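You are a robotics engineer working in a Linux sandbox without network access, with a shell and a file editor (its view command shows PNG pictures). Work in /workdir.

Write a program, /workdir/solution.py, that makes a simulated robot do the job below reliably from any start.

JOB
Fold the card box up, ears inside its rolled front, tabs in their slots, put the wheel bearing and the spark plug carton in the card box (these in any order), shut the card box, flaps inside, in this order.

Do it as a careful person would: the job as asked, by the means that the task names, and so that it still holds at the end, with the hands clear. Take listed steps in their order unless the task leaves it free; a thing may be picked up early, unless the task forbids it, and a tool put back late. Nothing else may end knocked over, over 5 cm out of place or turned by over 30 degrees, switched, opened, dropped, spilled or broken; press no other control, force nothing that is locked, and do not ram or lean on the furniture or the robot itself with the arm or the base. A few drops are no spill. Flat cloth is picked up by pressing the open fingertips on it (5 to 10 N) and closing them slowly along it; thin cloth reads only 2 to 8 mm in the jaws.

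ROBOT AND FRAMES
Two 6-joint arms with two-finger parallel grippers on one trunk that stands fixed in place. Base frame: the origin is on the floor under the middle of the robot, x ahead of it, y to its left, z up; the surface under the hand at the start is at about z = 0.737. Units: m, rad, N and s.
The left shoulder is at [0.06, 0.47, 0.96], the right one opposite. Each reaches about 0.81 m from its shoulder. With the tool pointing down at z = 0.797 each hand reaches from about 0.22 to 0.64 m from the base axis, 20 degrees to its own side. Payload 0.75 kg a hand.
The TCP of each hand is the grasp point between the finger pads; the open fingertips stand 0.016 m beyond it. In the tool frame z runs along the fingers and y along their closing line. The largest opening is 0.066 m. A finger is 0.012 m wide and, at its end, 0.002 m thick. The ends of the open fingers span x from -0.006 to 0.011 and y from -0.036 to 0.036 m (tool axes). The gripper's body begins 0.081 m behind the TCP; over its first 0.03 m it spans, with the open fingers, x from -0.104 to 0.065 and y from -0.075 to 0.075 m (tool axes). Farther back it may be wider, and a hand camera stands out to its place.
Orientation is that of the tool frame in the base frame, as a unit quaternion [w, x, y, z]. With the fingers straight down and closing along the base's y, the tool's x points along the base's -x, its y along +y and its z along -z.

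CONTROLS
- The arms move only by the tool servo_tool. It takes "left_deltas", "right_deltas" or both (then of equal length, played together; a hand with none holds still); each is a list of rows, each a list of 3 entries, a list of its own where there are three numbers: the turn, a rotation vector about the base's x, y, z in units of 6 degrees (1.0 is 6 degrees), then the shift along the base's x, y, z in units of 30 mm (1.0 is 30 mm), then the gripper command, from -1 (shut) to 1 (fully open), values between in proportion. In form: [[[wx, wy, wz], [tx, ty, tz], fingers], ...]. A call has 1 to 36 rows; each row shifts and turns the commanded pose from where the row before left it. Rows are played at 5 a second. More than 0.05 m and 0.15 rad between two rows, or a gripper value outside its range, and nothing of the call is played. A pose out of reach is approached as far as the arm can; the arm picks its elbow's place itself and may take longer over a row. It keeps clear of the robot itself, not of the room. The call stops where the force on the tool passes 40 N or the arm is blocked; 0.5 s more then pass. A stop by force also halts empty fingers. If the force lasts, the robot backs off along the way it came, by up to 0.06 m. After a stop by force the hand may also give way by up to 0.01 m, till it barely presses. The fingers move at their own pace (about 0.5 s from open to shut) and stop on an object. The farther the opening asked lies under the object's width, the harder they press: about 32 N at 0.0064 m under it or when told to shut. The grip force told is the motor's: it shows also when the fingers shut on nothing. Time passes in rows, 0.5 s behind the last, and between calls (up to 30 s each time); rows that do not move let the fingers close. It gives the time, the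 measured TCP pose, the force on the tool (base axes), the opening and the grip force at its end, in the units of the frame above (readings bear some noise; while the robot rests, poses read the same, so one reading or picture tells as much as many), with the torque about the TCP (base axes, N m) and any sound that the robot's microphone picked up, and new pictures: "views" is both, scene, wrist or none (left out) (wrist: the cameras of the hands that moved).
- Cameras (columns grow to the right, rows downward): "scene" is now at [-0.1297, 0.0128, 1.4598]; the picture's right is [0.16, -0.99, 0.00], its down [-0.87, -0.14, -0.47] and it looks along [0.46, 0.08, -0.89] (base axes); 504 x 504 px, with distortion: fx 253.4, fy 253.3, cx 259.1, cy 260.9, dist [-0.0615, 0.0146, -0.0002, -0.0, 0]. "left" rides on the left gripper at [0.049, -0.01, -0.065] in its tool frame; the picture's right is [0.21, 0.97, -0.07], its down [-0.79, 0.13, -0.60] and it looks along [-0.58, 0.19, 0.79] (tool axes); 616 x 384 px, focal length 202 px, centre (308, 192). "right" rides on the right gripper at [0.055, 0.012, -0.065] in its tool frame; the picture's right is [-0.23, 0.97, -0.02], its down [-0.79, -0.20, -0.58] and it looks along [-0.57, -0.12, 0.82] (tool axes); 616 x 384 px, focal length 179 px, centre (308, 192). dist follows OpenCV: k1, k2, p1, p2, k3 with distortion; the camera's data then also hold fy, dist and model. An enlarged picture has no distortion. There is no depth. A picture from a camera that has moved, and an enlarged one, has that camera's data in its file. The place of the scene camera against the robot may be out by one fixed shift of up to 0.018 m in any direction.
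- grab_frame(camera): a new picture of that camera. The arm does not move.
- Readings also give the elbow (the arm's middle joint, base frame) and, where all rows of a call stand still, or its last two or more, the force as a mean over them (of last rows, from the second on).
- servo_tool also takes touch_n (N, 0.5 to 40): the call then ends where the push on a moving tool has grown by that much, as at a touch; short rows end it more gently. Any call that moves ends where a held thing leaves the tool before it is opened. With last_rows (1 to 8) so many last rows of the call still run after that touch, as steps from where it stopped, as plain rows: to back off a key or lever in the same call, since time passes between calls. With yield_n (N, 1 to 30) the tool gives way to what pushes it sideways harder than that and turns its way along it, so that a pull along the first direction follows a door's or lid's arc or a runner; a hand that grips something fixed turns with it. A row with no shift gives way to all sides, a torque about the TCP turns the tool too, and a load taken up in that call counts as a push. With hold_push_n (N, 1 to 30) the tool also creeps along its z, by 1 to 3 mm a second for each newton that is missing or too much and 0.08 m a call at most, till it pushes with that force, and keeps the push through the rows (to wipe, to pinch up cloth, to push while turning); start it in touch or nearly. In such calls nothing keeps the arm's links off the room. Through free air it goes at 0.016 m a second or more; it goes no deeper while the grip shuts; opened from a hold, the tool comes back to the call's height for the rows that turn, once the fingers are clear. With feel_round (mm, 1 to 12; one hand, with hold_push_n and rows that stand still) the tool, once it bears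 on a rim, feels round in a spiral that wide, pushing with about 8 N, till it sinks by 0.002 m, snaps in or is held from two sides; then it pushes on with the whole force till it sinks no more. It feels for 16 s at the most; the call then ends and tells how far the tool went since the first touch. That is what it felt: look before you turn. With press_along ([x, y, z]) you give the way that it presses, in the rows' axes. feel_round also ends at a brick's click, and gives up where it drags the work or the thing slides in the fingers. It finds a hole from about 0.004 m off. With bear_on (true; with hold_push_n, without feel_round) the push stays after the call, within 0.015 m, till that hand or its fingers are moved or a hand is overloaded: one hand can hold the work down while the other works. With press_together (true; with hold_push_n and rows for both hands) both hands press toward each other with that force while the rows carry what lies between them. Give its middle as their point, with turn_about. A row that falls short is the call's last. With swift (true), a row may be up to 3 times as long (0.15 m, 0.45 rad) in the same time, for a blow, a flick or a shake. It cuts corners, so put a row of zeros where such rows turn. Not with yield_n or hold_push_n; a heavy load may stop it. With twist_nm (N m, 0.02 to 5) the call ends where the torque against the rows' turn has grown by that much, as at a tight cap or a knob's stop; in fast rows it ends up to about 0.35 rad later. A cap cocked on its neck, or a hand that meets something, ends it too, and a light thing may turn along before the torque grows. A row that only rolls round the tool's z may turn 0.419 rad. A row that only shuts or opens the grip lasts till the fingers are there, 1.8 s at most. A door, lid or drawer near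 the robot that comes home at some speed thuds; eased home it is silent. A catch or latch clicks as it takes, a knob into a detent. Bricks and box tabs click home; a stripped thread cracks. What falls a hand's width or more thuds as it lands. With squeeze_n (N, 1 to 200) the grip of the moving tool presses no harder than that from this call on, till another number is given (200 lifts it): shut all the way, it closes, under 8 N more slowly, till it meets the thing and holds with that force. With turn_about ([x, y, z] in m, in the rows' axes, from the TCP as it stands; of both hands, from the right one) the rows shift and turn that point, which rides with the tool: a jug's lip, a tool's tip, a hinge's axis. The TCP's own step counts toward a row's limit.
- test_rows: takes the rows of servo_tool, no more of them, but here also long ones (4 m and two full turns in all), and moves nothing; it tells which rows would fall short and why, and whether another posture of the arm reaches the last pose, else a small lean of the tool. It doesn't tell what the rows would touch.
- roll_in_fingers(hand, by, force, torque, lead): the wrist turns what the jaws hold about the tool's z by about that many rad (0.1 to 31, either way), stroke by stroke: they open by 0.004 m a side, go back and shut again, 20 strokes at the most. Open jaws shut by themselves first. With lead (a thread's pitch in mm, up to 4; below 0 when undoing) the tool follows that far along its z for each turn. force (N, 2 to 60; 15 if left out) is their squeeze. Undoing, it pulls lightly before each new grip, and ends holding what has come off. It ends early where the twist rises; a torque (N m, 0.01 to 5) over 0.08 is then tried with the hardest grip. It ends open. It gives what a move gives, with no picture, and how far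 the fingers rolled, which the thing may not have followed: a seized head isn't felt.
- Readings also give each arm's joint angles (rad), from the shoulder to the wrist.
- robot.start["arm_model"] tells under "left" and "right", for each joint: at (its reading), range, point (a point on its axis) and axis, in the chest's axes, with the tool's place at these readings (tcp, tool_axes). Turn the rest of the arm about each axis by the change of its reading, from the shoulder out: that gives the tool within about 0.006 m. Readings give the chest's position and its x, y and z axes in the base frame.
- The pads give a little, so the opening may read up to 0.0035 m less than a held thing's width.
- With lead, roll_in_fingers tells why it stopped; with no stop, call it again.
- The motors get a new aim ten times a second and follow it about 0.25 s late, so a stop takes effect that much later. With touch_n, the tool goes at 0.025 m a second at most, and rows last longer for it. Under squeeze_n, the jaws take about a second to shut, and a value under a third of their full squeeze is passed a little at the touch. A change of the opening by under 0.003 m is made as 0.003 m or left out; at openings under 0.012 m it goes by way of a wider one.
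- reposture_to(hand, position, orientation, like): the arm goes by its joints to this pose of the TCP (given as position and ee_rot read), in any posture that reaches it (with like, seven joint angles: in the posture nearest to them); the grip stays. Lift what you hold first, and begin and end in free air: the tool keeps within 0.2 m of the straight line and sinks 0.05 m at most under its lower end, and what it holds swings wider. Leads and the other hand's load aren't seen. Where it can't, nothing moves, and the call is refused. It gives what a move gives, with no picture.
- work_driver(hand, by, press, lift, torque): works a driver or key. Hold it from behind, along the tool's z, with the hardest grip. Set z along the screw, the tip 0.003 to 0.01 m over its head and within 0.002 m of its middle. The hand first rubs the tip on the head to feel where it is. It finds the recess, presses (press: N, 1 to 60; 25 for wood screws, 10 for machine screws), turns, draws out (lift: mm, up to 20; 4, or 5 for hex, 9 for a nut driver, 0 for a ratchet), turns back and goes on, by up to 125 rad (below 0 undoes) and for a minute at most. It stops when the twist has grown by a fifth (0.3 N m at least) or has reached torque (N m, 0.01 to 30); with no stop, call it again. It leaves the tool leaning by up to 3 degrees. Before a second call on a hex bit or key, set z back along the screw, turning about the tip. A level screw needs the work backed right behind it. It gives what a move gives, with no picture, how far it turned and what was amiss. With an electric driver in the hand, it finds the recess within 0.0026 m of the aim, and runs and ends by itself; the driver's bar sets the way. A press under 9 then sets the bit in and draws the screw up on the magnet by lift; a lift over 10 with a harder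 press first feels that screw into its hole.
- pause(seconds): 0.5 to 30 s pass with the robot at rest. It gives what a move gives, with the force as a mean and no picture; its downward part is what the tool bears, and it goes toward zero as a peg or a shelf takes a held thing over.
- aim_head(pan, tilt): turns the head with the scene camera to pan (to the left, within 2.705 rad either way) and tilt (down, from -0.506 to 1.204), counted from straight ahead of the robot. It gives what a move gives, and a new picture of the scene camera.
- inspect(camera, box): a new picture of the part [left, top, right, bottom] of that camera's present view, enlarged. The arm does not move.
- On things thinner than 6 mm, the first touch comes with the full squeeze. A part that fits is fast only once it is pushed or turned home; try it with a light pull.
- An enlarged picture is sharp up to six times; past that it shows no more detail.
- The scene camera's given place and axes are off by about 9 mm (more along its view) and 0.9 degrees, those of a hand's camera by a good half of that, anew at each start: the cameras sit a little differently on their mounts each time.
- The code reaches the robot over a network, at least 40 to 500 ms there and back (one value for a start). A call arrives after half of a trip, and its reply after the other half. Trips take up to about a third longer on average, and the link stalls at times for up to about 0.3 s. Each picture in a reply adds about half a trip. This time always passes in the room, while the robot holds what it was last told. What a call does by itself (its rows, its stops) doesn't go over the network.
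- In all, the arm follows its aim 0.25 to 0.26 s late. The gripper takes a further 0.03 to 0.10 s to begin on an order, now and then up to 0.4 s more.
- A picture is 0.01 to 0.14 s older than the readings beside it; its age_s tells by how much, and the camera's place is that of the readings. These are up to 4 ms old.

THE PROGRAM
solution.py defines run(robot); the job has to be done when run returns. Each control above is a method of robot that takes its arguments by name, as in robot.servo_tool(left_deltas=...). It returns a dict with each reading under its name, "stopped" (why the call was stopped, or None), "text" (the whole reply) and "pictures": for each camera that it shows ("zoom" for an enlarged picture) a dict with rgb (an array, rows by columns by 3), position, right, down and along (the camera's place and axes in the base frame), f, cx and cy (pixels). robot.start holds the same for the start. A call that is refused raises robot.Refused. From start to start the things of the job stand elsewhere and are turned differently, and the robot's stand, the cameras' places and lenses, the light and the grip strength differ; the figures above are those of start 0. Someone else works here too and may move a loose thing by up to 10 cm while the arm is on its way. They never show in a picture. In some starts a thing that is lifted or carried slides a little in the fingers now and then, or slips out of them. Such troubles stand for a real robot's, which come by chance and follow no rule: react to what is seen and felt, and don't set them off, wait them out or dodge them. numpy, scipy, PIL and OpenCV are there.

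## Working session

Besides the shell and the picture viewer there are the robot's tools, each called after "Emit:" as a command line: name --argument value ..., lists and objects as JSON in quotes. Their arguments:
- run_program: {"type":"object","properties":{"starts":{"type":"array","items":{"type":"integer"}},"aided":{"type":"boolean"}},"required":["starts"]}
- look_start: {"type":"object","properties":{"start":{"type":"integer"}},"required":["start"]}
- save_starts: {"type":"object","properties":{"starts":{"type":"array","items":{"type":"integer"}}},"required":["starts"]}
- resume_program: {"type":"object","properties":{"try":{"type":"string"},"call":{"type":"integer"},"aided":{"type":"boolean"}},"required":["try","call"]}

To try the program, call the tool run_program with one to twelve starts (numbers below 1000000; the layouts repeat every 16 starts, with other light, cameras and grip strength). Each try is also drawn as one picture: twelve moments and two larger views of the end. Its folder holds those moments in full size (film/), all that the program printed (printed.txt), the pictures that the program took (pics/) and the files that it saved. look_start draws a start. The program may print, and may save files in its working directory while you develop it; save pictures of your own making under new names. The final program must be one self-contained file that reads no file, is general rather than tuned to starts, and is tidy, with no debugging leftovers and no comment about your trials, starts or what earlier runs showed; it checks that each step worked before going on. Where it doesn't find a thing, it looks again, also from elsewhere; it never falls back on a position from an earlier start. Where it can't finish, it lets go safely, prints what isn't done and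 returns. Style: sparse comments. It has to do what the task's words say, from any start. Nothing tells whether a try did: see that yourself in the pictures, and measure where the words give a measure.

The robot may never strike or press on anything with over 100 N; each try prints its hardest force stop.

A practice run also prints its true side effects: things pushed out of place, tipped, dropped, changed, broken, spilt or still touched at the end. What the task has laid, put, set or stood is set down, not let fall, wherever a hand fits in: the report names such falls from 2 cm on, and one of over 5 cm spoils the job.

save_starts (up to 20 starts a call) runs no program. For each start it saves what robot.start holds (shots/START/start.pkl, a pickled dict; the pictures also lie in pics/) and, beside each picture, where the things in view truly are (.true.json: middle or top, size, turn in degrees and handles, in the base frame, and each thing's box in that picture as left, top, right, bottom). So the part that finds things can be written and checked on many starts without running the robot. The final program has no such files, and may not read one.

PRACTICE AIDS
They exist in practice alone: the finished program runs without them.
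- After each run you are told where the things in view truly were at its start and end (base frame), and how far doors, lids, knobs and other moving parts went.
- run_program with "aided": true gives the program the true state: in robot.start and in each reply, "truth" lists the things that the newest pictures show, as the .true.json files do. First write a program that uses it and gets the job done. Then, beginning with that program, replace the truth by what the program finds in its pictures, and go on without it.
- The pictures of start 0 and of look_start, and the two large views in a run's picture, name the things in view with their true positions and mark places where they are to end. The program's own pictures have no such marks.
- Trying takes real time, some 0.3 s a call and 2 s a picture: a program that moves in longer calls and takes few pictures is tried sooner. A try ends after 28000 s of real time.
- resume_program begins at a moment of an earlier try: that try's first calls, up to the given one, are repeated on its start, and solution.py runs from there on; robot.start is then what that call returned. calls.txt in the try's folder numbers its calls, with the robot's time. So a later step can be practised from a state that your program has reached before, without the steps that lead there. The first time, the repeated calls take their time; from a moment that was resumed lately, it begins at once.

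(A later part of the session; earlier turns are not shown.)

```bash
cd /workdir && cat src/30_base.py src/40_fold.py
```

```text
# ---------------------------------------------------------------- looking and calibrating

NOMINAL_BENCH = 742.0
# Tilt about the way from the shoulder, tilt along it, roll and height of the hand for the calibration pictures.
SURVEY = [(0, 10, 0, 170), (22, 5, 45, 120), (10, 25, 90, 130), (-18, 5, 75, 90), (0, 30, 0, 75),
          (18, 5, -75, 90), (-10, 25, -90, 130), (-22, 5, -45, 120), (0, -12, 0, 110)]


class Bench(Rig):
    """The robot with what it has measured of itself and of the box."""

    def __init__(self, robot):
        super().__init__(robot)
        self.place = None
        self.angles, self.loose = dict(FLAT), set()
        self.shots, self.surveyed = [], []
        self.scene_fix = np.zeros(3), np.eye(3)
        for arm in self.arms:
            view = View(robot.start["pictures"][arm.side])
            tcp, axes = arm.tcp(arm.measured_q)
            arm.mount, arm.focal = (axes.T @ (view.position - tcp), axes.T @ view.axes), view.f

    def parking(self, arm):
        return vec(330, 60 - 400 * arm.sign, 1000), tool(20 * arm.sign)

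    def aim_head(self, pan=0.15, tilt=0.95):
        self.head = self.note(self.robot.aim_head(pan=pan, tilt=tilt))["pictures"]["scene"]

    def zoom(self, point, radius):
        """An enlarged scene picture round a point."""
        head = View(self.head)
        local = (point - head.position - self.scene_fix[0]) @ (self.scene_fix[1] @ head.axes)
        lens = np.array([[head.f, 0, self.head["cx"]], [0, self.head.get("fy", head.f), self.head["cy"]], [0, 0, 1]])
        u, v = cv2.projectPoints(local[None], np.zeros(3), np.zeros(3), lens,
                                 np.array(self.head.get("dist", np.zeros(5)), float))[0].ravel()
        side = len(head.rgb)
        half = int(np.clip(head.f * radius / local[2], side / 12, side / 2))
        u, v = (int(np.clip(c, half, side - half)) for c in (u, v))
        reply = self.robot.inspect(camera="scene", box=[u - half, v - half, u + half, v + half])
        view = View(reply["pictures"]["zoom"])
        view.position, view.axes = view.position + self.scene_fix[0], self.scene_fix[1] @ view.axes
        return view

    def hand_view(self, arm, reply=None):
        reply = reply or self.robot.grab_frame(camera=arm.side)
        view = View(reply["pictures"][arm.side])
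        place_hand_view(view, arm, arm.measured_q, arm.error)
        return view

    def survey_pose(self, arm, sideways, forward, roll, height):
        target = self.place.world((0, 40 - 70 * arm.sign, 0))
        way = unit((target - arm.shoulder) * (1, 1, 0))
        axes = turned(way * sideways) @ tool(np.degrees(np.arctan2(way[1], way[0])), forward, roll)
        sight = axes @ vec(-0.3, 0, 0.95)
        tip = target + sight * (height + 80) / sight[2] - axes @ (arm.mount[0] - TIP)
        tip[2] = max(tip[2], target[2] + 70)
        body = tip[0] - 130 * axes[0, 2]
        tip[0] += np.clip(body, 270, 460) - body
        while arm.solve((tip, axes))[2] < 45:
            tip -= 10 * way
        return tip, axes

    def survey(self, stations):
        """Calibrates arms and cameras on the flat blank; False if too few of the pictures agree."""
        index, shots, counts = len(self.surveyed), list(self.shots), []
        for arm in self.arms:
            for station in stations:
                reply = self.move(arm, self.survey_pose(arm, *station), speed=30, opening=FULL_OPENING, rest=2, views="wrist")
                view = self.hand_view(arm, reply)
                edges = align_view(view, self.place, (12, 5, 3, 2) if index else (40, 25, 12, 5, 3, 2))
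                if len(edges[0]) > 70:
                    shots.append((index, arm, arm.measured_q, view, edges))
                view.rgb = None
                counts.append(len(edges[0]))
            self.move(arm, self.parking(arm), speed=35)
        places = self.surveyed + [self.place]
        while all(2 * sum(shot[:2] == (index, arm) for shot in shots) > len(stations) for arm in self.arms):
            places, scatter = calibrate(self.arms, shots, places)
            trace("calibrated", min(counts), len(shots), places[-1].origin, places[-1].yaw, scatter.mean(), scatter.max())
            if scatter.max() < 1.0:
                self.shots, self.surveyed, self.place = shots, places, places[-1]
                self.align_scene(self.zoom(self.place.world((0, 58, 0)), 290))
                return True
            del shots[scatter.argmax()]
        return False

    def align_scene(self, view):
        position, axes = view.position, view.axes
        rough = spot_blank(view, self.place.origin[2])
        turn = about_z(self.place.yaw - rough.yaw)
        view.position, view.axes = self.place.origin + turn @ (position - rough.origin), turn @ axes
        edges = align_view(view, self.place, (12, 6, 3, 2, 2))
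        self.scene_fix = self.scene_fix[0] + view.position - position, view.axes @ axes.T @ self.scene_fix[1]

    def look(self, sought=None, choices=()):
        """Measures where the box stands and how its loose panels lie; the sought crease may be at any of the choices."""
        views = [self.zoom(self.place.world((0, 55, 20)), 270)]
        views += [self.hand_view(arm) for arm in self.arms if sought and self.place.local(arm.pose[0])[2] > 120]
        for view in views:
            view.covers = np.vstack([arm.balls(arm.measured_q, arm.width) for arm in self.arms])
        before = self.place, dict(self.angles)
        spreads = {name: 3.0 for name in self.loose}
        place, angles, share = fit_box(views[:1], self.place, self.angles, spreads)
        if share < 0.55:
            other = fit_box(views[:1], seek_box(views[0], self.place, self.angles), self.angles, spreads)
            place, angles, share = max((place, angles, share), other, key=lambda fit: fit[2])
        if sought:
            self.loose.add(sought)
            angles = max(({**angles, sought: float(choice)} for choice in choices),
                         key=lambda trial: support(views, place, trial) - min(abs(trial[sought] - self.angles[sought]) / 2, 5))
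            place, angles, _ = fit_box(views, place, angles, {**spreads, sought: 10.0}, (6, 3, 2))
        self.place, self.angles = place, angles
        judge(self, views, before, sought, share)
        return angles.get(sought)


# ---------------------------------------------------------------- folding

X, Y = vec(1, 0, 0), vec(0, 1, 0)
TRAVEL = 85.0
BACK_CREASE = vec(0, 72, 1.5)


def pad(axes, facing, opening):
    """From the fingertip whose pad faces this way to the point between the fingertips."""
    return axes[:, 1] * np.sign(axes[:, 1] @ facing) * opening / 2


def on_lid(back, lid, along, off):
    """A point outside the lid, for given angles of the back wall and the lid."""
    return BACK_CREASE + about_x(back) @ (48.5 * Y + about_x(lid) @ vec(0, along, -off))


class Folder(Bench):
    """The moves that fold the box. Points and tool axes are given in the box's axes."""

    def at(self, arm):
        return self.place.local(arm.pose[0])

    def go(self, arm, axes, *points, **options):
        return self.move(arm, *[self.place.pose(point, axes) for point in points], **options)

    def path(self, arm, steps):
        """One row for each step: (point, axes, opening) or (point, axes, opening, push)."""
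        return [(arm.solve(self.place.pose(*step[:2])), step[2], self.place.axes @ (step[3] if step[3:] else np.zeros(3)))
                for step in steps]

    def trail(self, arm, steps, **options):
        return self.play({arm: self.path(arm, steps)}, **options)

    def easing(self, arm):
        tip, axes = arm.goal
        return [(arm.solve((tip + UP * 5 * s ** 2, axes)), arm.opening, arm.push * max(0, 1 - 1.3 * s))
                for s in np.linspace(0, 1, 9)[1:]]

    def rise(self, arm, height=TRAVEL):
        tip, axes = arm.goal
        if arm.push.any():
            self.play({arm: self.easing(arm)}, exact=False)
        climb = self.place.origin[2] + height - tip[2]
        if climb > 1:
            self.move(arm, (tip + UP * climb, axes), speed=18, exact=False)

    def hover(self, arm, axes, point, opening=None, height=TRAVEL):
        """Brings the hand over a point, above the walls."""
        self.rise(arm, height)
        self.swing(arm, self.place.pose(vec(point[0], point[1], height), axes), opening=opening)
        if arm.adrift:
            self.reposture(arm, arm.goal)

    def retire(self, arm):
        self.rise(arm)
        self.swing(arm, self.parking(arm), speed=35)
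        if arm.adrift:
            self.reposture(arm, arm.goal)

    def confirm(self):
        before = self.place
        self.look()
        if before.off(self.place) > 9:
            raise Failed("the box has moved")

    def hold(self, arm, x, y, opening, lean=38, skew=0, force=22, slide=0):
        """Pins the box's bottom to the bench."""
        axes = tool((90 - skew) * arm.sign, lean)
        self.hover(arm, axes, (x - slide, y), opening)
        self.confirm()
        self.go(arm, axes, (x - slide, y, 20), (x, y, 16), speed=15, rest=3)
        self.go(arm, axes, (x, y, 4), speed=3)
        self.press(arm, (0, 0, -force))
        where(self, arm, "hold")
        self.confirm()

    def stand_by(self, *arms):
        for arm in arms:
            self.hover(arm, tool(90 * arm.sign, 25), (10, 60 - 210 * arm.sign), FULL_OPENING, 130)

    def drag(self, target):
        """Slides the flat blank to another place, with a fingertip of each hand on an ear."""
        def pose(arm, point):
            way = point[:2] - arm.shoulder[:2]
            return point, tool(np.degrees(np.arctan2(way[1], way[0])), np.interp(np.linalg.norm(way), (500, 720), (0, 40)))

        def awkward(ears):
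            return sum(max(0, abs(start.world(ear)[0] - 390) - 125) for ear in ears) + 20 * (ears[0][0] == ears[1][0])

        start = self.place
        ears = min([(vec(106 * a, 94, CARD), vec(-106 * b, -96, CARD)) for a in (1, -1) for b in (1, -1)], key=awkward)
        for arm, ear in zip(self.arms, ears):
            self.swing(arm, pose(arm, start.world(ear + 55 * UP)), opening=0)
            self.move(arm, pose(arm, start.world(ear + 12 * UP)), speed=15, rest=1)
            self.move(arm, pose(arm, start.world(ear)), speed=3)
            self.press(arm, (0, 0, -10))
        far = max(np.linalg.norm(target.world(ear) - start.world(ear)) for ear in ears)
        places = start.toward(target, int(far / 7) + 5)
        self.play({arm: [(arm.solve(pose(arm, b.world(ear))), 0, 5 * unit(b.world(ear) - a.world(ear)) - 10 * UP)
                         for a, b in zip(places, places[1:])] for arm, ear in zip(self.arms, ears)}, rest=2)
        self.place = target
        self.play({arm: self.easing(arm) for arm in self.arms})
        for arm in self.arms:
            self.rise(arm)

    def sideways(self, arm, side, lean, tilt):
        """Tool axes with the jaws across the box, the body tilted to the arm's own end and leant to a side."""
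        return about_x(tilt * arm.sign) @ about_y(lean * side) @ tool(90 * arm.sign)

    def reach_under(self, arm, first, out):
        """Sets a fingertip on the bench outside an edge and slides it in to the first step of a lift."""
        point, axes, opening, push = first
        self.hover(arm, axes, point + 9 * out, opening)
        self.go(arm, axes, point + 9 * (out + UP), speed=15, rest=2)
        self.trail(arm, [(point + 9 * out + z * UP, axes, opening, min(z - 3, 0) * UP) for z in (6, 3, 1, 0, 0)]
                   + [(point + d * out, axes, opening, -3 * UP - 2 * out) for d in (7, 5, 3, 1, 0)]
                   + [(point, axes, opening, push - 3 * UP)] * 3)
        where(self, arm, "under")

    def pry(self, angle=38):
        """Breaks the far side's crease: that side is pinned, and the near edge is lifted by friction."""
        arm, axes = self.left, self.sideways(self.left, -1, 9, 0)

        def step(a, force=9):
            way = -X * cos(a) + UP * sin(a)
            return 81.5 * X + 211 * way + pad(axes, X, 60), axes, 60, -force * way

        self.hold(self.right, 95, -10, 0, skew=20)
        self.reach_under(arm, step(0), -X)
        self.trail(arm, [step(a) for a in (0.5, 1.2, *np.arange(2.5, angle, 2))], rest=10)
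        truth("pry")
        where(self, arm)
        self.trail(arm, [step(a, min(9, a - 10)) for a in np.arange(angle, 9, -2.0)])
        self.go(arm, axes, step(10)[0] - 6 * X, speed=4)
        self.rise(arm)
        self.rise(self.right)
        truth("pried")

    def take(self, arm, axes, point):
        """Grips a wall from above."""
        above = point - 30 * axes[:, 2]
        self.hover(arm, axes, above, 30)
        self.go(arm, axes, above, point, speed=12, rest=2)
        self.grip(arm, 0)
        if not 0.8 < arm.width < 12:
            raise Failed("the wall is not in the jaws")
        arm.carrying = True

    def let_go(self, arm):
        arm.carrying = False
        if arm.push.any():
            self.press(arm, (0, 0, 0))
        self.grip(arm, 28)
        tip, axes = arm.goal
        self.move(arm, (tip - 30 * axes[:, 2], axes), speed=15, exact=False)
        self.rise(arm)

    def free_hands(self):
        for arm in self.arms:
            if arm.carrying or arm.opening == 0 and arm.width > 1:
                self.let_go(arm)
            self.rise(arm)
        self.stand_by(self.right, self.left)

    def tip(self, arm, crease, turn):
        """Tips the gripped box about a crease whose panel the other hand pins, which leaves that panel ajar."""
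        point, axes = self.place.local(arm.goal[0]), self.place.axes.T @ arm.goal[1]
        steps = [(crease + turned(turn * s) @ (point - crease), turned(turn * s) @ axes, 0) for s in np.linspace(0, 1, 19)]
        self.trail(arm, steps, rest=12)
        truth("tilted")
        self.trail(arm, steps[:8:-1])
        self.rise(self.left if arm is self.right else self.right, 45)
        self.trail(arm, steps[8::-1], rest=1)

    def fold(self, arm, axes, name, shift, length, angle, dwell):
        """Turns a panel that lies ajar up about its crease and on over to the angle; shift is along the crease."""
        out = vec(*PANELS[name][2], 0)
        crease, first = vec(*PANELS[name][1], CARD / 2) + shift, self.angles[name]
        first += (self.angles["top"] * 0.55 + self.angles["inner"] * 0.45) * (name == "front")
        upright = 90 - np.degrees(np.arcsin(-axes[:, 2] @ out))

        def step(a, effort=1):
            along, under = out * cos(a) + UP * sin(a), out * sin(a) - UP * cos(a)
            back = out * cos(max(a, upright)) + UP * sin(max(a, upright))
            depth = min(length * sin(first) / sin(upright) + (a - first) / 7, 12)
            opening = np.interp(a, (30, 100), (60, 18))
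            push = -min(230 / length, (a - first) / 3) * under - np.interp(a, (30, 70), (7, 0)) * along
            return crease + CARD / 2 * under + length * along - depth * back + pad(axes, -out, opening), axes, opening, effort * push

        def reached():
            tip = self.at(arm) - pad(axes, -out, arm.width) - crease - 5 * abs(axes[2, 0]) * UP
            return np.degrees(np.arctan2(tip[2], tip @ out) + CARD / 2 / np.hypot(tip[2], tip @ out))

        self.reach_under(arm, step(first, first < 20), out)
        aim = angle - 12 * (dwell > 0)
        self.trail(arm, [step(a) for a in np.linspace(first, aim, int(3 + (aim - first) / 5))], rest=2)
        for _ in range(3 * (dwell > 0)):
            short = min(angle - reached(), 15)
            if short > 1:
                self.trail(arm, [step(aim + s * short) for s in (0.3, 0.6, 0.9)], rest=2)
                aim += 0.9 * short
        self.trail(arm, [step(aim)], rest=5 * dwell)
        truth("over %.1f" % reached())
        self.trail(arm, [step(a, 0) for a in np.linspace(aim, 0.55 * angle, 8)])
        self.rise(arm, max(TRAVEL, length + 15))

    def fold_ear(self, arm, side, angle, dwell):
        """Sweeps an ear round with one finger and pinches it toward its side wall."""
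        end = -arm.sign

        def axes(a):
            return self.sideways(arm, side, np.interp(a, (-20, 40), (4 * end - 8, 0)), 28)

        def step(a):
            inner = 81.5 - 38 * sin(a) + np.interp(a, (0, 90, 150), (6, 0, -1))
            outer = np.interp(a, (110, 145), (max(100, inner + 14), 84))
            y = 68 + max(38 * cos(a) + 6 * sin(a), -34)
            return vec(side * (inner + outer) / 2, end * y, np.interp(a, (0, 100), (20, 25))), axes(a), outer - inner

        behind = vec(side * 120, end * 62, 20)
        self.hover(arm, axes(-40), behind, 14)
        self.go(arm, axes(-40), behind, speed=15, rest=1)
        self.go(arm, axes(-40), step(-40)[0], speed=6)
        self.trail(arm, [step(a) for a in np.linspace(-40, angle, 26)], rest=int(5 * dwell))
        truth("ear in %.1f" % arm.width)
        self.trail(arm, [(vec(side * (84 - opening / 2), end * 34, 25), axes(90), opening) for opening in range(30, 61, 6)])
        self.go(arm, axes(90), vec(side * 54, end * 34, 60), speed=6)
        self.rise(arm)

    def lengthways(self, arm, lean, tilt=0):
        """Tool axes with the jaws along the box, the body leant to the arm's own end and tilted to the robot."""
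        return about_x(lean * arm.sign) @ about_y(-tilt) @ DOWN

    def roll_front(self):
        """Stands the front wall up with one finger, rolls the inner wall over the ears and pinches it shut."""
        arm = self.right

        def step(y, z, lean, opening, push=(0, 0, 0)):
            axes = self.lengthways(arm, lean, 16 - lean / 2)
            return vec(0, y, z) + pad(axes, -Y, max(opening, 9)), axes, opening, vec(*push)

        def over(a):
            return step(-71.5 + 42 * sin(a) - 3 * cos(a), 49.4 + 38 * cos(a) + 1.5 * sin(a), np.interp(a, (30, 90), (32, 15)),
                        np.interp(a, (60, 90), (56, 50)), min(5, a / 8) * vec(0, cos(a), -sin(a)))

        def down(a):
            radius, lean = np.interp(a, (0, 60), (36, 40)), np.interp(a, (0, 20), (15, 0))
            y = -66.5 + radius * cos(a) + 1.5 * sin(a)
            return step(y, 49.4 - radius * sin(a) + 1.5 * cos(a), lean, (y + 76) / cos(lean), (0, 0, -5))

        up = [step(-74.5 - 96 * cos(a), 96 * sin(a) - 12, 32, np.interp(a, (40, 90), (14, 56))) for a in np.arange(30, 90, 4.0)]
        self.hover(arm, up[0][1], up[0][0] - 20 * Y, 14, 110)
        self.go(arm, up[0][1], up[0][0] - 20 * Y, up[0][0], speed=10)
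        self.trail(arm, up + [over(a) for a in np.arange(10, 91, 5.0)])
        truth("over")
        self.trail(arm, [down(a) for a in np.arange(5, 63, 4.0)])
        truth("down")
        self.trail(arm, [step(-75 + max(w, 9), 11, 0, w) for w in (26, 23, 20, 16, 12, 8, 4, 0)], rest=4)
        truth("pinch %.1f" % arm.width)

    def seat_tabs(self):
        """Strokes the pinched inner wall down until its tabs click into their slots."""
        arm = self.right
        point, axes = self.at(arm), self.lengthways(arm, 0, 16)
        self.sounds.clear()
        for squeeze in (4, 8, 12):
            self.grip(arm, 0, squeeze_n=squeeze)
            self.trail(arm, [(vec(point[0], point[1], z), axes, 0, -1.5 * squeeze * UP) for z in np.linspace(13, 7, 6)], rest=2)
            truth("seat");where(self, arm)
            self.press(arm, (0, 0, 0), squeeze_n=3)
            self.go(arm, axes, vec(point[0], point[1], 15), speed=3) if not self.sounds else None
            if self.sounds:
                break
        self.grip(arm, 24, squeeze_n=200)
        return bool(self.sounds)

    def shift(self, arm, target):
        """Slides the box by the wall that the hand grips."""
        point, axes = self.place.local(arm.goal[0]), self.place.axes.T @ arm.goal[1]
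        self.move(arm, target.pose(point + 2 * UP, axes), speed=10)
        self.move(arm, target.pose(point, axes), rest=1)
        self.place = target

    def lift_lid(self):
        """Breaks the back wall's crease by lifting the lid at its flap."""
        arm, axes = self.left, self.lengthways(self.left, 30)
        point = vec(0, 252, 1.5) - 18 * axes[:, 2]
        self.take(arm, axes, point)
        steps = [(BACK_CREASE + about_x(a) @ (point - BACK_CREASE), about_x(a) @ axes, 0) for a in np.linspace(0, 45, 19)]
        self.trail(arm, steps, rest=8)
        truth("lifted")
        self.trail(arm, steps[:7:-1])
        self.let_go(arm)
        truth("lifted")

    def push_lid_up(self):
        """Stands the back wall up against the ears and starts the lid's own crease."""
        arm, axes = self.left, tool(-90, 45)

        def step(back, lid, along):
            return on_lid(back, lid, along, 5), axes, 44

        self.hover(arm, axes, (0, 290), 44, 130)
        self.go(arm, axes, (0, 280, 35), step(9, 0, 118)[0], speed=15)
        self.trail(arm, [step(a, 0, np.interp(a, (9, 60), (118, 108))) for a in np.linspace(9, 90, 24)])
        self.trail(arm, [step(90, a, 108 + a / 10) for a in np.linspace(0, 35, 10)], rest=25)
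        truth("over")
        self.trail(arm, [step(90 - 50 * s, 35 - 22 * s, 111) for s in np.linspace(0, 1, 14)])
        self.go(arm, axes, step(40, 13, 111)[0] + 50 * Y)

    def lower_lid(self):
        """Leaves the lid ajar, with one left fingertip on it and the other behind the back wall."""
        arm, axes, stop = self.left, self.lengthways(self.left, 35), tool(90, 42)

        def step(back, lid, along):
            return on_lid(back, lid, along, CARD) + pad(axes, Y, FULL_OPENING), axes, FULL_OPENING

        self.hover(self.right, stop, (0, -92), 44)
        self.go(self.right, stop, (0, -92, 36), (0, -76, 36), speed=10)
        self.swing(arm, self.place.pose(step(40, 13, 100)[0] + 30 * Y, axes), opening=FULL_OPENING)
        self.look()
        self.go(arm, axes, step(40, 13, 100)[0])
        self.trail(arm, [step(40 + 50 * s, 13 + 17 * s, 100 - 48 * s) for s in np.linspace(0, 1, 20)]
                   + [step(90, a, np.interp(a, (30, 65), (52, 57))) for a in np.linspace(30, 65, 12)], rest=3)

    def tuck_flap(self):
        """Bends the flap in and lowers it behind the front wall, then presses the lid level."""
        left, right, axes = self.left, self.right, tool(90, 42)

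        def behind(lid):
            leaning = self.lengthways(left, np.interp(lid, (63, 76), (35, 20)))
            return vec(0, 73, np.interp(lid, (63, 86), (38, 44))) + pad(leaning, -Y, FULL_OPENING), leaning, FULL_OPENING

        def on_flap(lid, flap, force):
            point = on_lid(90, lid, 131.5, 0) + about_x(90 + lid + flap) @ vec(0, 19, -CARD / 2)
            return point - vec(0, 3.7, 3.3), axes, 44, force * about_x(90 + lid + flap)[:, 2]

        self.go(left, behind(64)[1], behind(64)[0], speed=2, rest=2)
        self.go(right, axes, (0, -100, 50), (0, -100, 112), (0, -72, 108), speed=12)
        self.trail(right, [on_flap(64, a, np.interp(a, (58, 100), (0, 5))) for a in np.linspace(35, 104, 16)], rest=2)
        truth("flap in")
        lids = np.linspace(64, 76.5, 10)
        flaps = np.interp(lids, (64, 73, 76.5), (104, 102, 97))
        self.play({left: self.path(left, map(behind, lids)),
                   right: self.path(right, [on_flap(a, b, 5) for a, b in zip(lids, flaps)])}, rest=2)
        truth("flap down")
        self.press(right, (0, 0, 0))
        self.go(right, axes, (0, -80, 70), (0, -75, 105), (0, -45, 100), (0, -45, 88), speed=10)
        self.go(right, axes, (0, -48, 54), speed=3, rest=20)
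        self.rise(right, 110)
        self.go(left, behind(76)[1], self.at(left) + vec(0, 12, 8), self.at(left) + vec(0, 30, 60), speed=6)
```

```bash
cd /workdir && cat src/50_items.py src/60_job.py exp/f1.py
```

```text
# ---------------------------------------------------------------- moving the bearing and the carton

SPOTTERS = {"bearing": spot_bearing, "carton": spot_carton}
SQUEEZE = {"bearing": 28, "carton": 7}
PLATE_EDGE = 172.0


class Packer(Folder):
    def __init__(self, robot):
        super().__init__(robot)
        self.items = {}

    def find(self, name):
        """Looks for a thing with the scene camera, first where it was last."""
        level = self.place.origin[2]
        last = [(self.items[name].foot[:2], 130)] if name in self.items else []
        for (x, y), radius in last + [((410, -110), 250), ((400, 170), 270), ((400, -330), 250)]:
            middle = vec(x, y, level)
            item = SPOTTERS[name](self.zoom(middle, radius), middle, radius)
            if item and self.in_box(item):
                middle = item.foot + CARD * UP
                item = SPOTTERS[name](self.zoom(middle, 100), middle, 40)
            if item:
                judge_item(self, name, item, "scene")
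                self.items[name] = item
                return item
        raise Failed(f"the {name} is not in sight")

    def in_box(self, item):
        return bool(np.all(np.abs(self.place.local(item.foot)[:2]) < (80, 68)))

    def strain(self, pose, opening, obstacles):
        """How awkward a pose is for the right arm: 0 if it is well within reach and clear of everything."""
        q = self.right.solve(pose)
        balls = self.right.balls(q, opening)[:-8]
        return sum(max(0, over) for over in (
            q[1] - 62, 36 - q[2], 18 - q[4], q[4] - 115, abs(q[5]) - 160, PLATE_EDGE + 15 - np.min(balls[:, 0] - balls[:, 3]),
            np.max(balls[:, 3] - obstacles.query(balls[:, :3])[0])))

    def plan_grasp(self, name, target):
        """How awkward it is to move a thing to the target, and the tool axes for taking it and for setting it down."""
        item = self.items[name]
        obstacles = cKDTree(np.vstack([box_points(self.place, self.angles) - (0, 0, CARD)]
                                      + [other.rim() for other in self.items.values() if other is not item]))

        def best(foot, turns, lean, tilt):
            return min((sum(self.strain((foot + height * UP, tool(turn, lean) @ about_x(tilt)), min(item.width + 20, FULL_OPENING), obstacles)
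                            for height in (5, 30, 60)) + abs(turn - 65) / 300, turn) for turn in turns)

        turns = range(-15, 151, 15) if item.length == item.width else None
        plans = []
        for lean, tilt in [(lean, tilt) for lean in (0, 8, 16, 24, 30) for tilt in (0, -8, 8, -16, 16)]:
            (a, first), (b, last) = (best(thing.foot, turns or [(thing.heading + 45) % 180 - 45], lean, tilt)
                                     for thing in (item, target))
            plans.append((a + b + abs(lean - 8) / 30 + abs(tilt) / 5, first, last, lean, tilt))
        cost, first, last, lean, tilt = min(plans)
        trace("grasp", first, last, lean, tilt, cost)
        return cost, tool(first, lean) @ about_x(tilt), tool(last, lean) @ about_x(tilt)

    def pick(self, name, axes):
        arm, item = self.right, self.items[name]
        self.rise(arm, 110)
        self.swing(arm, (item.foot + 85 * UP, axes), opening=FULL_OPENING)
        reply = self.move(arm, (item.foot + 55 * UP, axes), speed=12, rest=2, views="wrist")
        view = self.hand_view(arm, reply)
        keep("item_" + name, view, self.place, item)
        close = SPOTTERS[name](view, item.foot, 110) or item
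        judge_item(self, name, close, "hand")
        if np.linalg.norm(close.foot - item.foot) > 12 or abs(sin(close.heading - item.heading)) > 0.2:
            raise Failed(f"the {name} has moved")
        opening = min(item.width + 20, FULL_OPENING)
        self.move(arm, (close.foot + 32 * UP, axes), speed=8, opening=opening, rest=1)
        self.move(arm, (close.foot + (5 + abs(axes[2, 1]) * opening / 2) * UP, axes), speed=6, rest=2)
        self.grip(arm, 0, squeeze_n=SQUEEZE[name])
        trace("gripped", name, arm.width, item.width)
        if abs(arm.width - item.width) > 8:
            raise Failed(f"the {name} is not in the jaws")
        arm.carrying = True
        return arm.pose[0][2] - close.foot[2]

    def carry(self, name, target):
        """Moves a thing close above the bench, rising only where a wall or the other thing is in the way."""
        arm, item = self.right, self.items[name]
        _, axes, there = self.plan_grasp(name, target)
        grip = self.pick(name, axes)
        obstacles = np.vstack([box_points(self.place, self.angles)] + [other.rim() for other in self.items.values() if other is not item])
        obstacles = obstacles[obstacles[:, 2] < self.place.origin[2] + 55]
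        start, end = (arm.goal[0], axes), (target.foot + grip * UP, there)
        poses = [blend(start, end, s) for s in np.linspace(0, 1, int(np.linalg.norm(end[0] - start[0]) / 15) + 3)]
        for point, _ in poses:
            near = np.linalg.norm((obstacles - point)[:, :2], axis=1) < item.length / 2 + 30
            point[2] = obstacles[near, 2].max(initial=item.foot[2]) + grip + 10
        try:
            self.move(arm, *poses, (end[0] + 10 * UP, there), speed=15)
            self.move(arm, (end[0] - UP, there), speed=4, rest=2)
        finally:
            self.items[name] = item.moved(vec(*arm.pose[0][:2], item.foot[2]), target.heading)

    def bring(self, name, aim):
        """Moves a thing as long as aim, which is told where it lies, gives a target for it."""
        arm = self.right
        for _ in range(8):
            target = aim(name, self.find(name))
            if target is None:
                return
            try:
                self.carry(name, target)
            except Failed as trouble:
                trace("trouble", trouble)
            arm.carrying = False
            self.grip(arm, min(target.width + 14, FULL_OPENING), squeeze_n=200)
            self.retire(arm)
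            self.look()
        raise Failed(f"the {name} could not be moved")


# ---------------------------------------------------------------- the job

# Where the box is within easy reach of both hands, for the work on its front and on its lid.
FRONT_WORK, LID_WORK = (392, 74, -4), (390, -12, 0)
SEATS = {"bearing": (-22, 0), "carton": (40, 4)}
ROLLED = {"front": 89.5, "top": 81.0, "inner": 98.5, ("side", 1): 90.0, ("side", -1): 90.0,
          ("front ear", 1): 89.6, ("front ear", -1): 89.6}


class Job(Packer):
    rolled = False

    def work_place(self, x, y, yaw):
        return Place((x, y, self.place.origin[2]), yaw)

    def expect(self, angles):
        self.angles.update(angles)
        self.loose.update(angles)

    def take_front(self):
        if not self.right.carrying:
            self.take(self.right, self.lengthways(self.right, 0, 16), vec(0, -68.5, 14))

    def settle(self, tolerance=16):
        """Brings the box back to the work place if it is not there."""
        target = self.work_place(*(LID_WORK if self.rolled else FRONT_WORK))
        for _ in range(6):
            if self.place.off(target) < tolerance:
                return
            if self.angles["side", 1] < 60:
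                self.drag(target)
            else:
                arm = self.right if self.rolled else self.left
                self.free_hands()
                if self.rolled:
                    self.take_front()
                else:
                    self.take(arm, self.sideways(arm, 1, 0, 15), vec(83, 30, 20))
                self.shift(arm, target)
                self.let_go(arm)
            self.look()
        raise Failed("the box does not stay within reach")

    def bend(self, name, least, move, *arms):
        """Repeats a move until a crease keeps the least angle; the arms stand by while that is measured."""
        failures = 0
        for attempt in range(5):
            before = self.angles[name]
            if before >= least:
                return
            try:
                self.settle()
                move(attempt - failures)
                self.stand_by(*arms)
            except Failed as trouble:
                trace("trouble", trouble)
                failures += 1
                self.free_hands()
            self.look(name, np.arange(before - 4, least + 35, 4))
            trace("bent", NICK[name], round(self.angles[name]))
        if self.angles[name] < least:
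            raise Failed("a crease does not stay bent")

    def clear_spot(self, name, item):
        """A free spot within easy reach for a thing, or None if it may stay where it is."""
        work, level = self.work_place(*FRONT_WORK), self.place.origin[2]
        lane = [(x, y, 0) for x in (-35, 0, 35) for y in range(-250, -170, 10)]
        swept = [box_points(self.place, self.angles)] if self.rolled else \
            [place.world(RIM) for place in self.place.toward(work, 10)] + [work.world(lane)]
        taken = cKDTree(np.vstack(swept + [other.rim() for other in self.items.values() if other is not item])[:, :2])

        def fits(thing, room, reach):
            return taken.query(thing.rim()[:, :2])[0].min() > room and not self.in_box(thing) \
                and np.linalg.norm((thing.foot - self.right.shoulder)[:2]) < reach

        if not self.rolled and fits(item, 14, 750):
            return None
        xs, ys = np.arange(200, 640, 2.0), np.arange(-340, 0, 2.0)
        top = cv2.GaussianBlur(self.zoom(vec(410, -170, level), 260).from_above(xs, ys, level).astype(np.float32), (0, 0), 1.5)
        clutter = np.maximum(np.hypot(*np.gradient(top, axis=(0, 1))).max(2) - 2, 0)

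        def cost(thing):
            area = np.vstack([thing.foot + (thing.rim() - thing.foot) * s for s in (0.4, 0.8, 1.1, 1.4, 1.7)])
            return map_coordinates(clutter, ((area[:, :2] - (xs[0], ys[0])) / 2).T, order=1, mode="nearest").mean() \
                + np.linalg.norm(thing.foot - item.foot) / 150

        spots = [item.moved(vec(x, y, level), 15) for x in range(290, 560, 10) for y in range(-230, -90, 10)]
        spots = [spot for spot in spots if fits(spot, 24, 570)]
        if not spots:
            raise Failed(f"there is no room for the {name}")
        return min(spots, key=cost)

    def prepare(self):
        for arm in self.arms:
            self.reposture(arm, self.parking(arm))
        self.aim_head()
        self.place = spot_blank(self.zoom(vec(400, 100, NOMINAL_BENCH), 400), NOMINAL_BENCH)
        self.survey(SURVEY[::2])
        learn_offset(self)
        for name in SPOTTERS:
            self.find(name)
        for name in SPOTTERS:
            self.bring(name, self.clear_spot)

    def position(self):
        self.settle(6)
        for arm in self.arms:
            self.retire(arm)
        self.survey(SURVEY)
        self.stand_by(*self.arms)
        learn_offset(self)

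    def sides(self):
        left, right = self.arms

        def tip(again):
            self.hold(right, -95, -20, 0)
            self.take(left, self.sideways(left, 1, 0, 15), vec(84, 30, 24))
            self.tip(left, vec(-81.5, 0, 1.5), -32 * Y)
            self.let_go(left)

        def fold(again):
            self.hold(right, -30 * side, -50, 40)
            self.fold(left, self.sideways(left, side, 10, 6 + 6 * side), ("side", side), 40 * Y, 48.2, 149 + 2 * again, 8)
            self.expect({("side", side): 88, ("front ear", side): -15, ("back ear", side): -15})

        for side, loosen in ((1, lambda again: self.pry()), (-1, tip)):
            self.bend(("side", side), 7, loosen, left, right)
            self.bend(("side", side), 80, fold, left, right)

    def front_ears(self):
        left, right = self.arms

        def fold(again):
            self.hold(left, 29 * side, 50, 60, slide=12 * side)
            self.fold_ear(right, side, 151 + 2 * again, 7)
            self.expect({("front ear", side): 90})

        for side in (1, -1):
            self.bend(("front ear", side), 80, fold, right, left)

    def front(self):
        left, right = self.arms

        def tip(again):
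            self.hold(right, 0, -131, 0)
            self.take(left, self.sideways(left, 1, 0, 38), vec(-84, 35, 26))
            self.tip(left, vec(0, -115, 1.5), 52 * X)
            self.let_go(left)
            self.expect({"front": 1, "top": 10, "inner": 5})

        def fold(again):
            self.hold(left, 25, 45, 50)
            self.fold(right, self.lengthways(right, 20), "front", 0, 99, 88, 0)
            self.expect({"front": 38})

        self.bend("top", 6, tip, right, left)
        self.bend("front", 28, fold, right)
        self.roll_front()
        if not self.seat_tabs():
            raise Failed("the tabs are not in their slots")
        self.stand_by(right, left)
        self.angles.update(ROLLED)
        self.loose -= set(ROLLED)
        self.rolled = True
        self.look()

    def back_ears(self):
        def fold(again):
            if not self.right.carrying:
                self.take_front()
                self.press(self.right, (0, 0, -12))
                self.look()
            self.fold_ear(self.left, side, 157 + 2 * again, 7)
            self.expect({("back ear", side): 93})

        for side in (-1, 1):
            self.bend(("back ear", side), 83, fold, self.left)
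        self.press(self.right, (0, 0, 0))

    def lid_flaps(self):
        left, right = self.arms

        def tip_wing(again):
            self.take_front()
            self.hold(left, side * 90, 200, 0, force=18)
            self.tip(right, vec(side * 81, 0, 1), side * 33 * Y)
            self.let_go(right)

        def tip_flap(again):
            self.hold(left, 0, 266, 0)
            self.take(right, self.sideways(right, 1, 0, 40), vec(-81.5, -22, 26))
            self.tip(right, vec(0, 245, 1.5), -34 * X)
            self.let_go(right)

        def hold_lid():
            if not right.push.any():
                self.hold(right, 0, 142, 34, lean=36, skew=5)

        def fold_wing(again):
            axes = self.sideways(left, side, 10, 8 + 6 * side) @ about_z(180)
            hold_lid()
            self.hover(left, axes, (90 * side, 250))
            self.fold(left, axes, ("wing", side), 214 * Y, 40.3, 162 + 2 * again, 7)
            self.hover(left, axes, (40 * side, 300))
            self.expect({("wing", side): 94})

        def fold_flap(again):
            hold_lid()
            self.fold(left, self.lengthways(left, 15), "flap", 0, 39.7, 103 + 5 * again, 2)
            self.expect({"flap": 58})

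        for side in (-1, 1):
            self.bend(("wing", side), 9, tip_wing, left)
        self.bend("flap", 9, tip_flap, left, right)
        for side in (-1, 1):
            self.bend(("wing", side), 85, fold_wing)
        self.bend("flap", 47, fold_flap, left)
        self.stand_by(right)

    def lid_up(self):
        right = self.right
        self.look()
        self.take(right, self.sideways(right, 1, 0, 42), vec(-81.5, -22, 28))
        self.press(right, (0, 0, -10))
        self.look()
        self.lift_lid()
        self.push_lid_up()
        self.let_go(right)
        self.stand_by(right)
        self.expect({"back": 46, "lid": 15})
        self.look("back", range(20, 70, 2))

    def seat(self, name, item):
        """Where a thing is to go next on its way into the box, or None once it lies there."""
        seat = item.moved(self.place.world((*SEATS[name], CARD)), 90 + self.place.yaw)
        rim = self.place.local(item.rim())
        if np.linalg.norm(item.foot - seat.foot) < 12 and np.abs(rim[:, 0]).max() < 68 and rim[:, 1].min() > -52:
            return None
        if self.in_box(item) or self.plan_grasp(name, seat)[0] < 8:
            return seat
        return self.clear_spot(name, item)

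    def pack(self):
        self.retire(self.right)
        self.look()
        for name in SEATS:
            self.find(name)
        for name in SEATS:
            self.bring(name, self.seat)
        self.stand_by(self.right)
        self.look()

    def shut(self):
        self.lower_lid()
        self.expect({"back": 90, "lid": 63})
        self.look()
        self.tuck_flap()
        self.stand_by(*self.arms)
        self.expect({"back": 88, "lid": 91, "flap": 88})
        self.look("lid", range(50, 100, 2))
        for arm in self.arms:
            self.retire(arm)
def main(robot, job):
    if 'DRY' in globals():
        job.__class__=Job;job.place=job.work_place(*FRONT_WORK);job.sounds=[];job.angles=dict(FLAT);job.loose=set()
        def look(s,n=None,c=None):
            if n: s.angles[n]=max(s.angles[n],12)
        Job.look=look
        st=Job.seat_tabs;Job.seat_tabs=lambda s:st(s) or True
        for a in job.arms:a.push=np.zeros(3);a.adrift=a.carrying=False
        return stages(robot,job,ALL[17:].replace('pack',''))
    done=RESUME and RESUME.split('ck_')[1][:-4]
    stages(robot,job,' '.join(ALL.split()[ALL.split().index(done)+1:]) if done else ALL)
```

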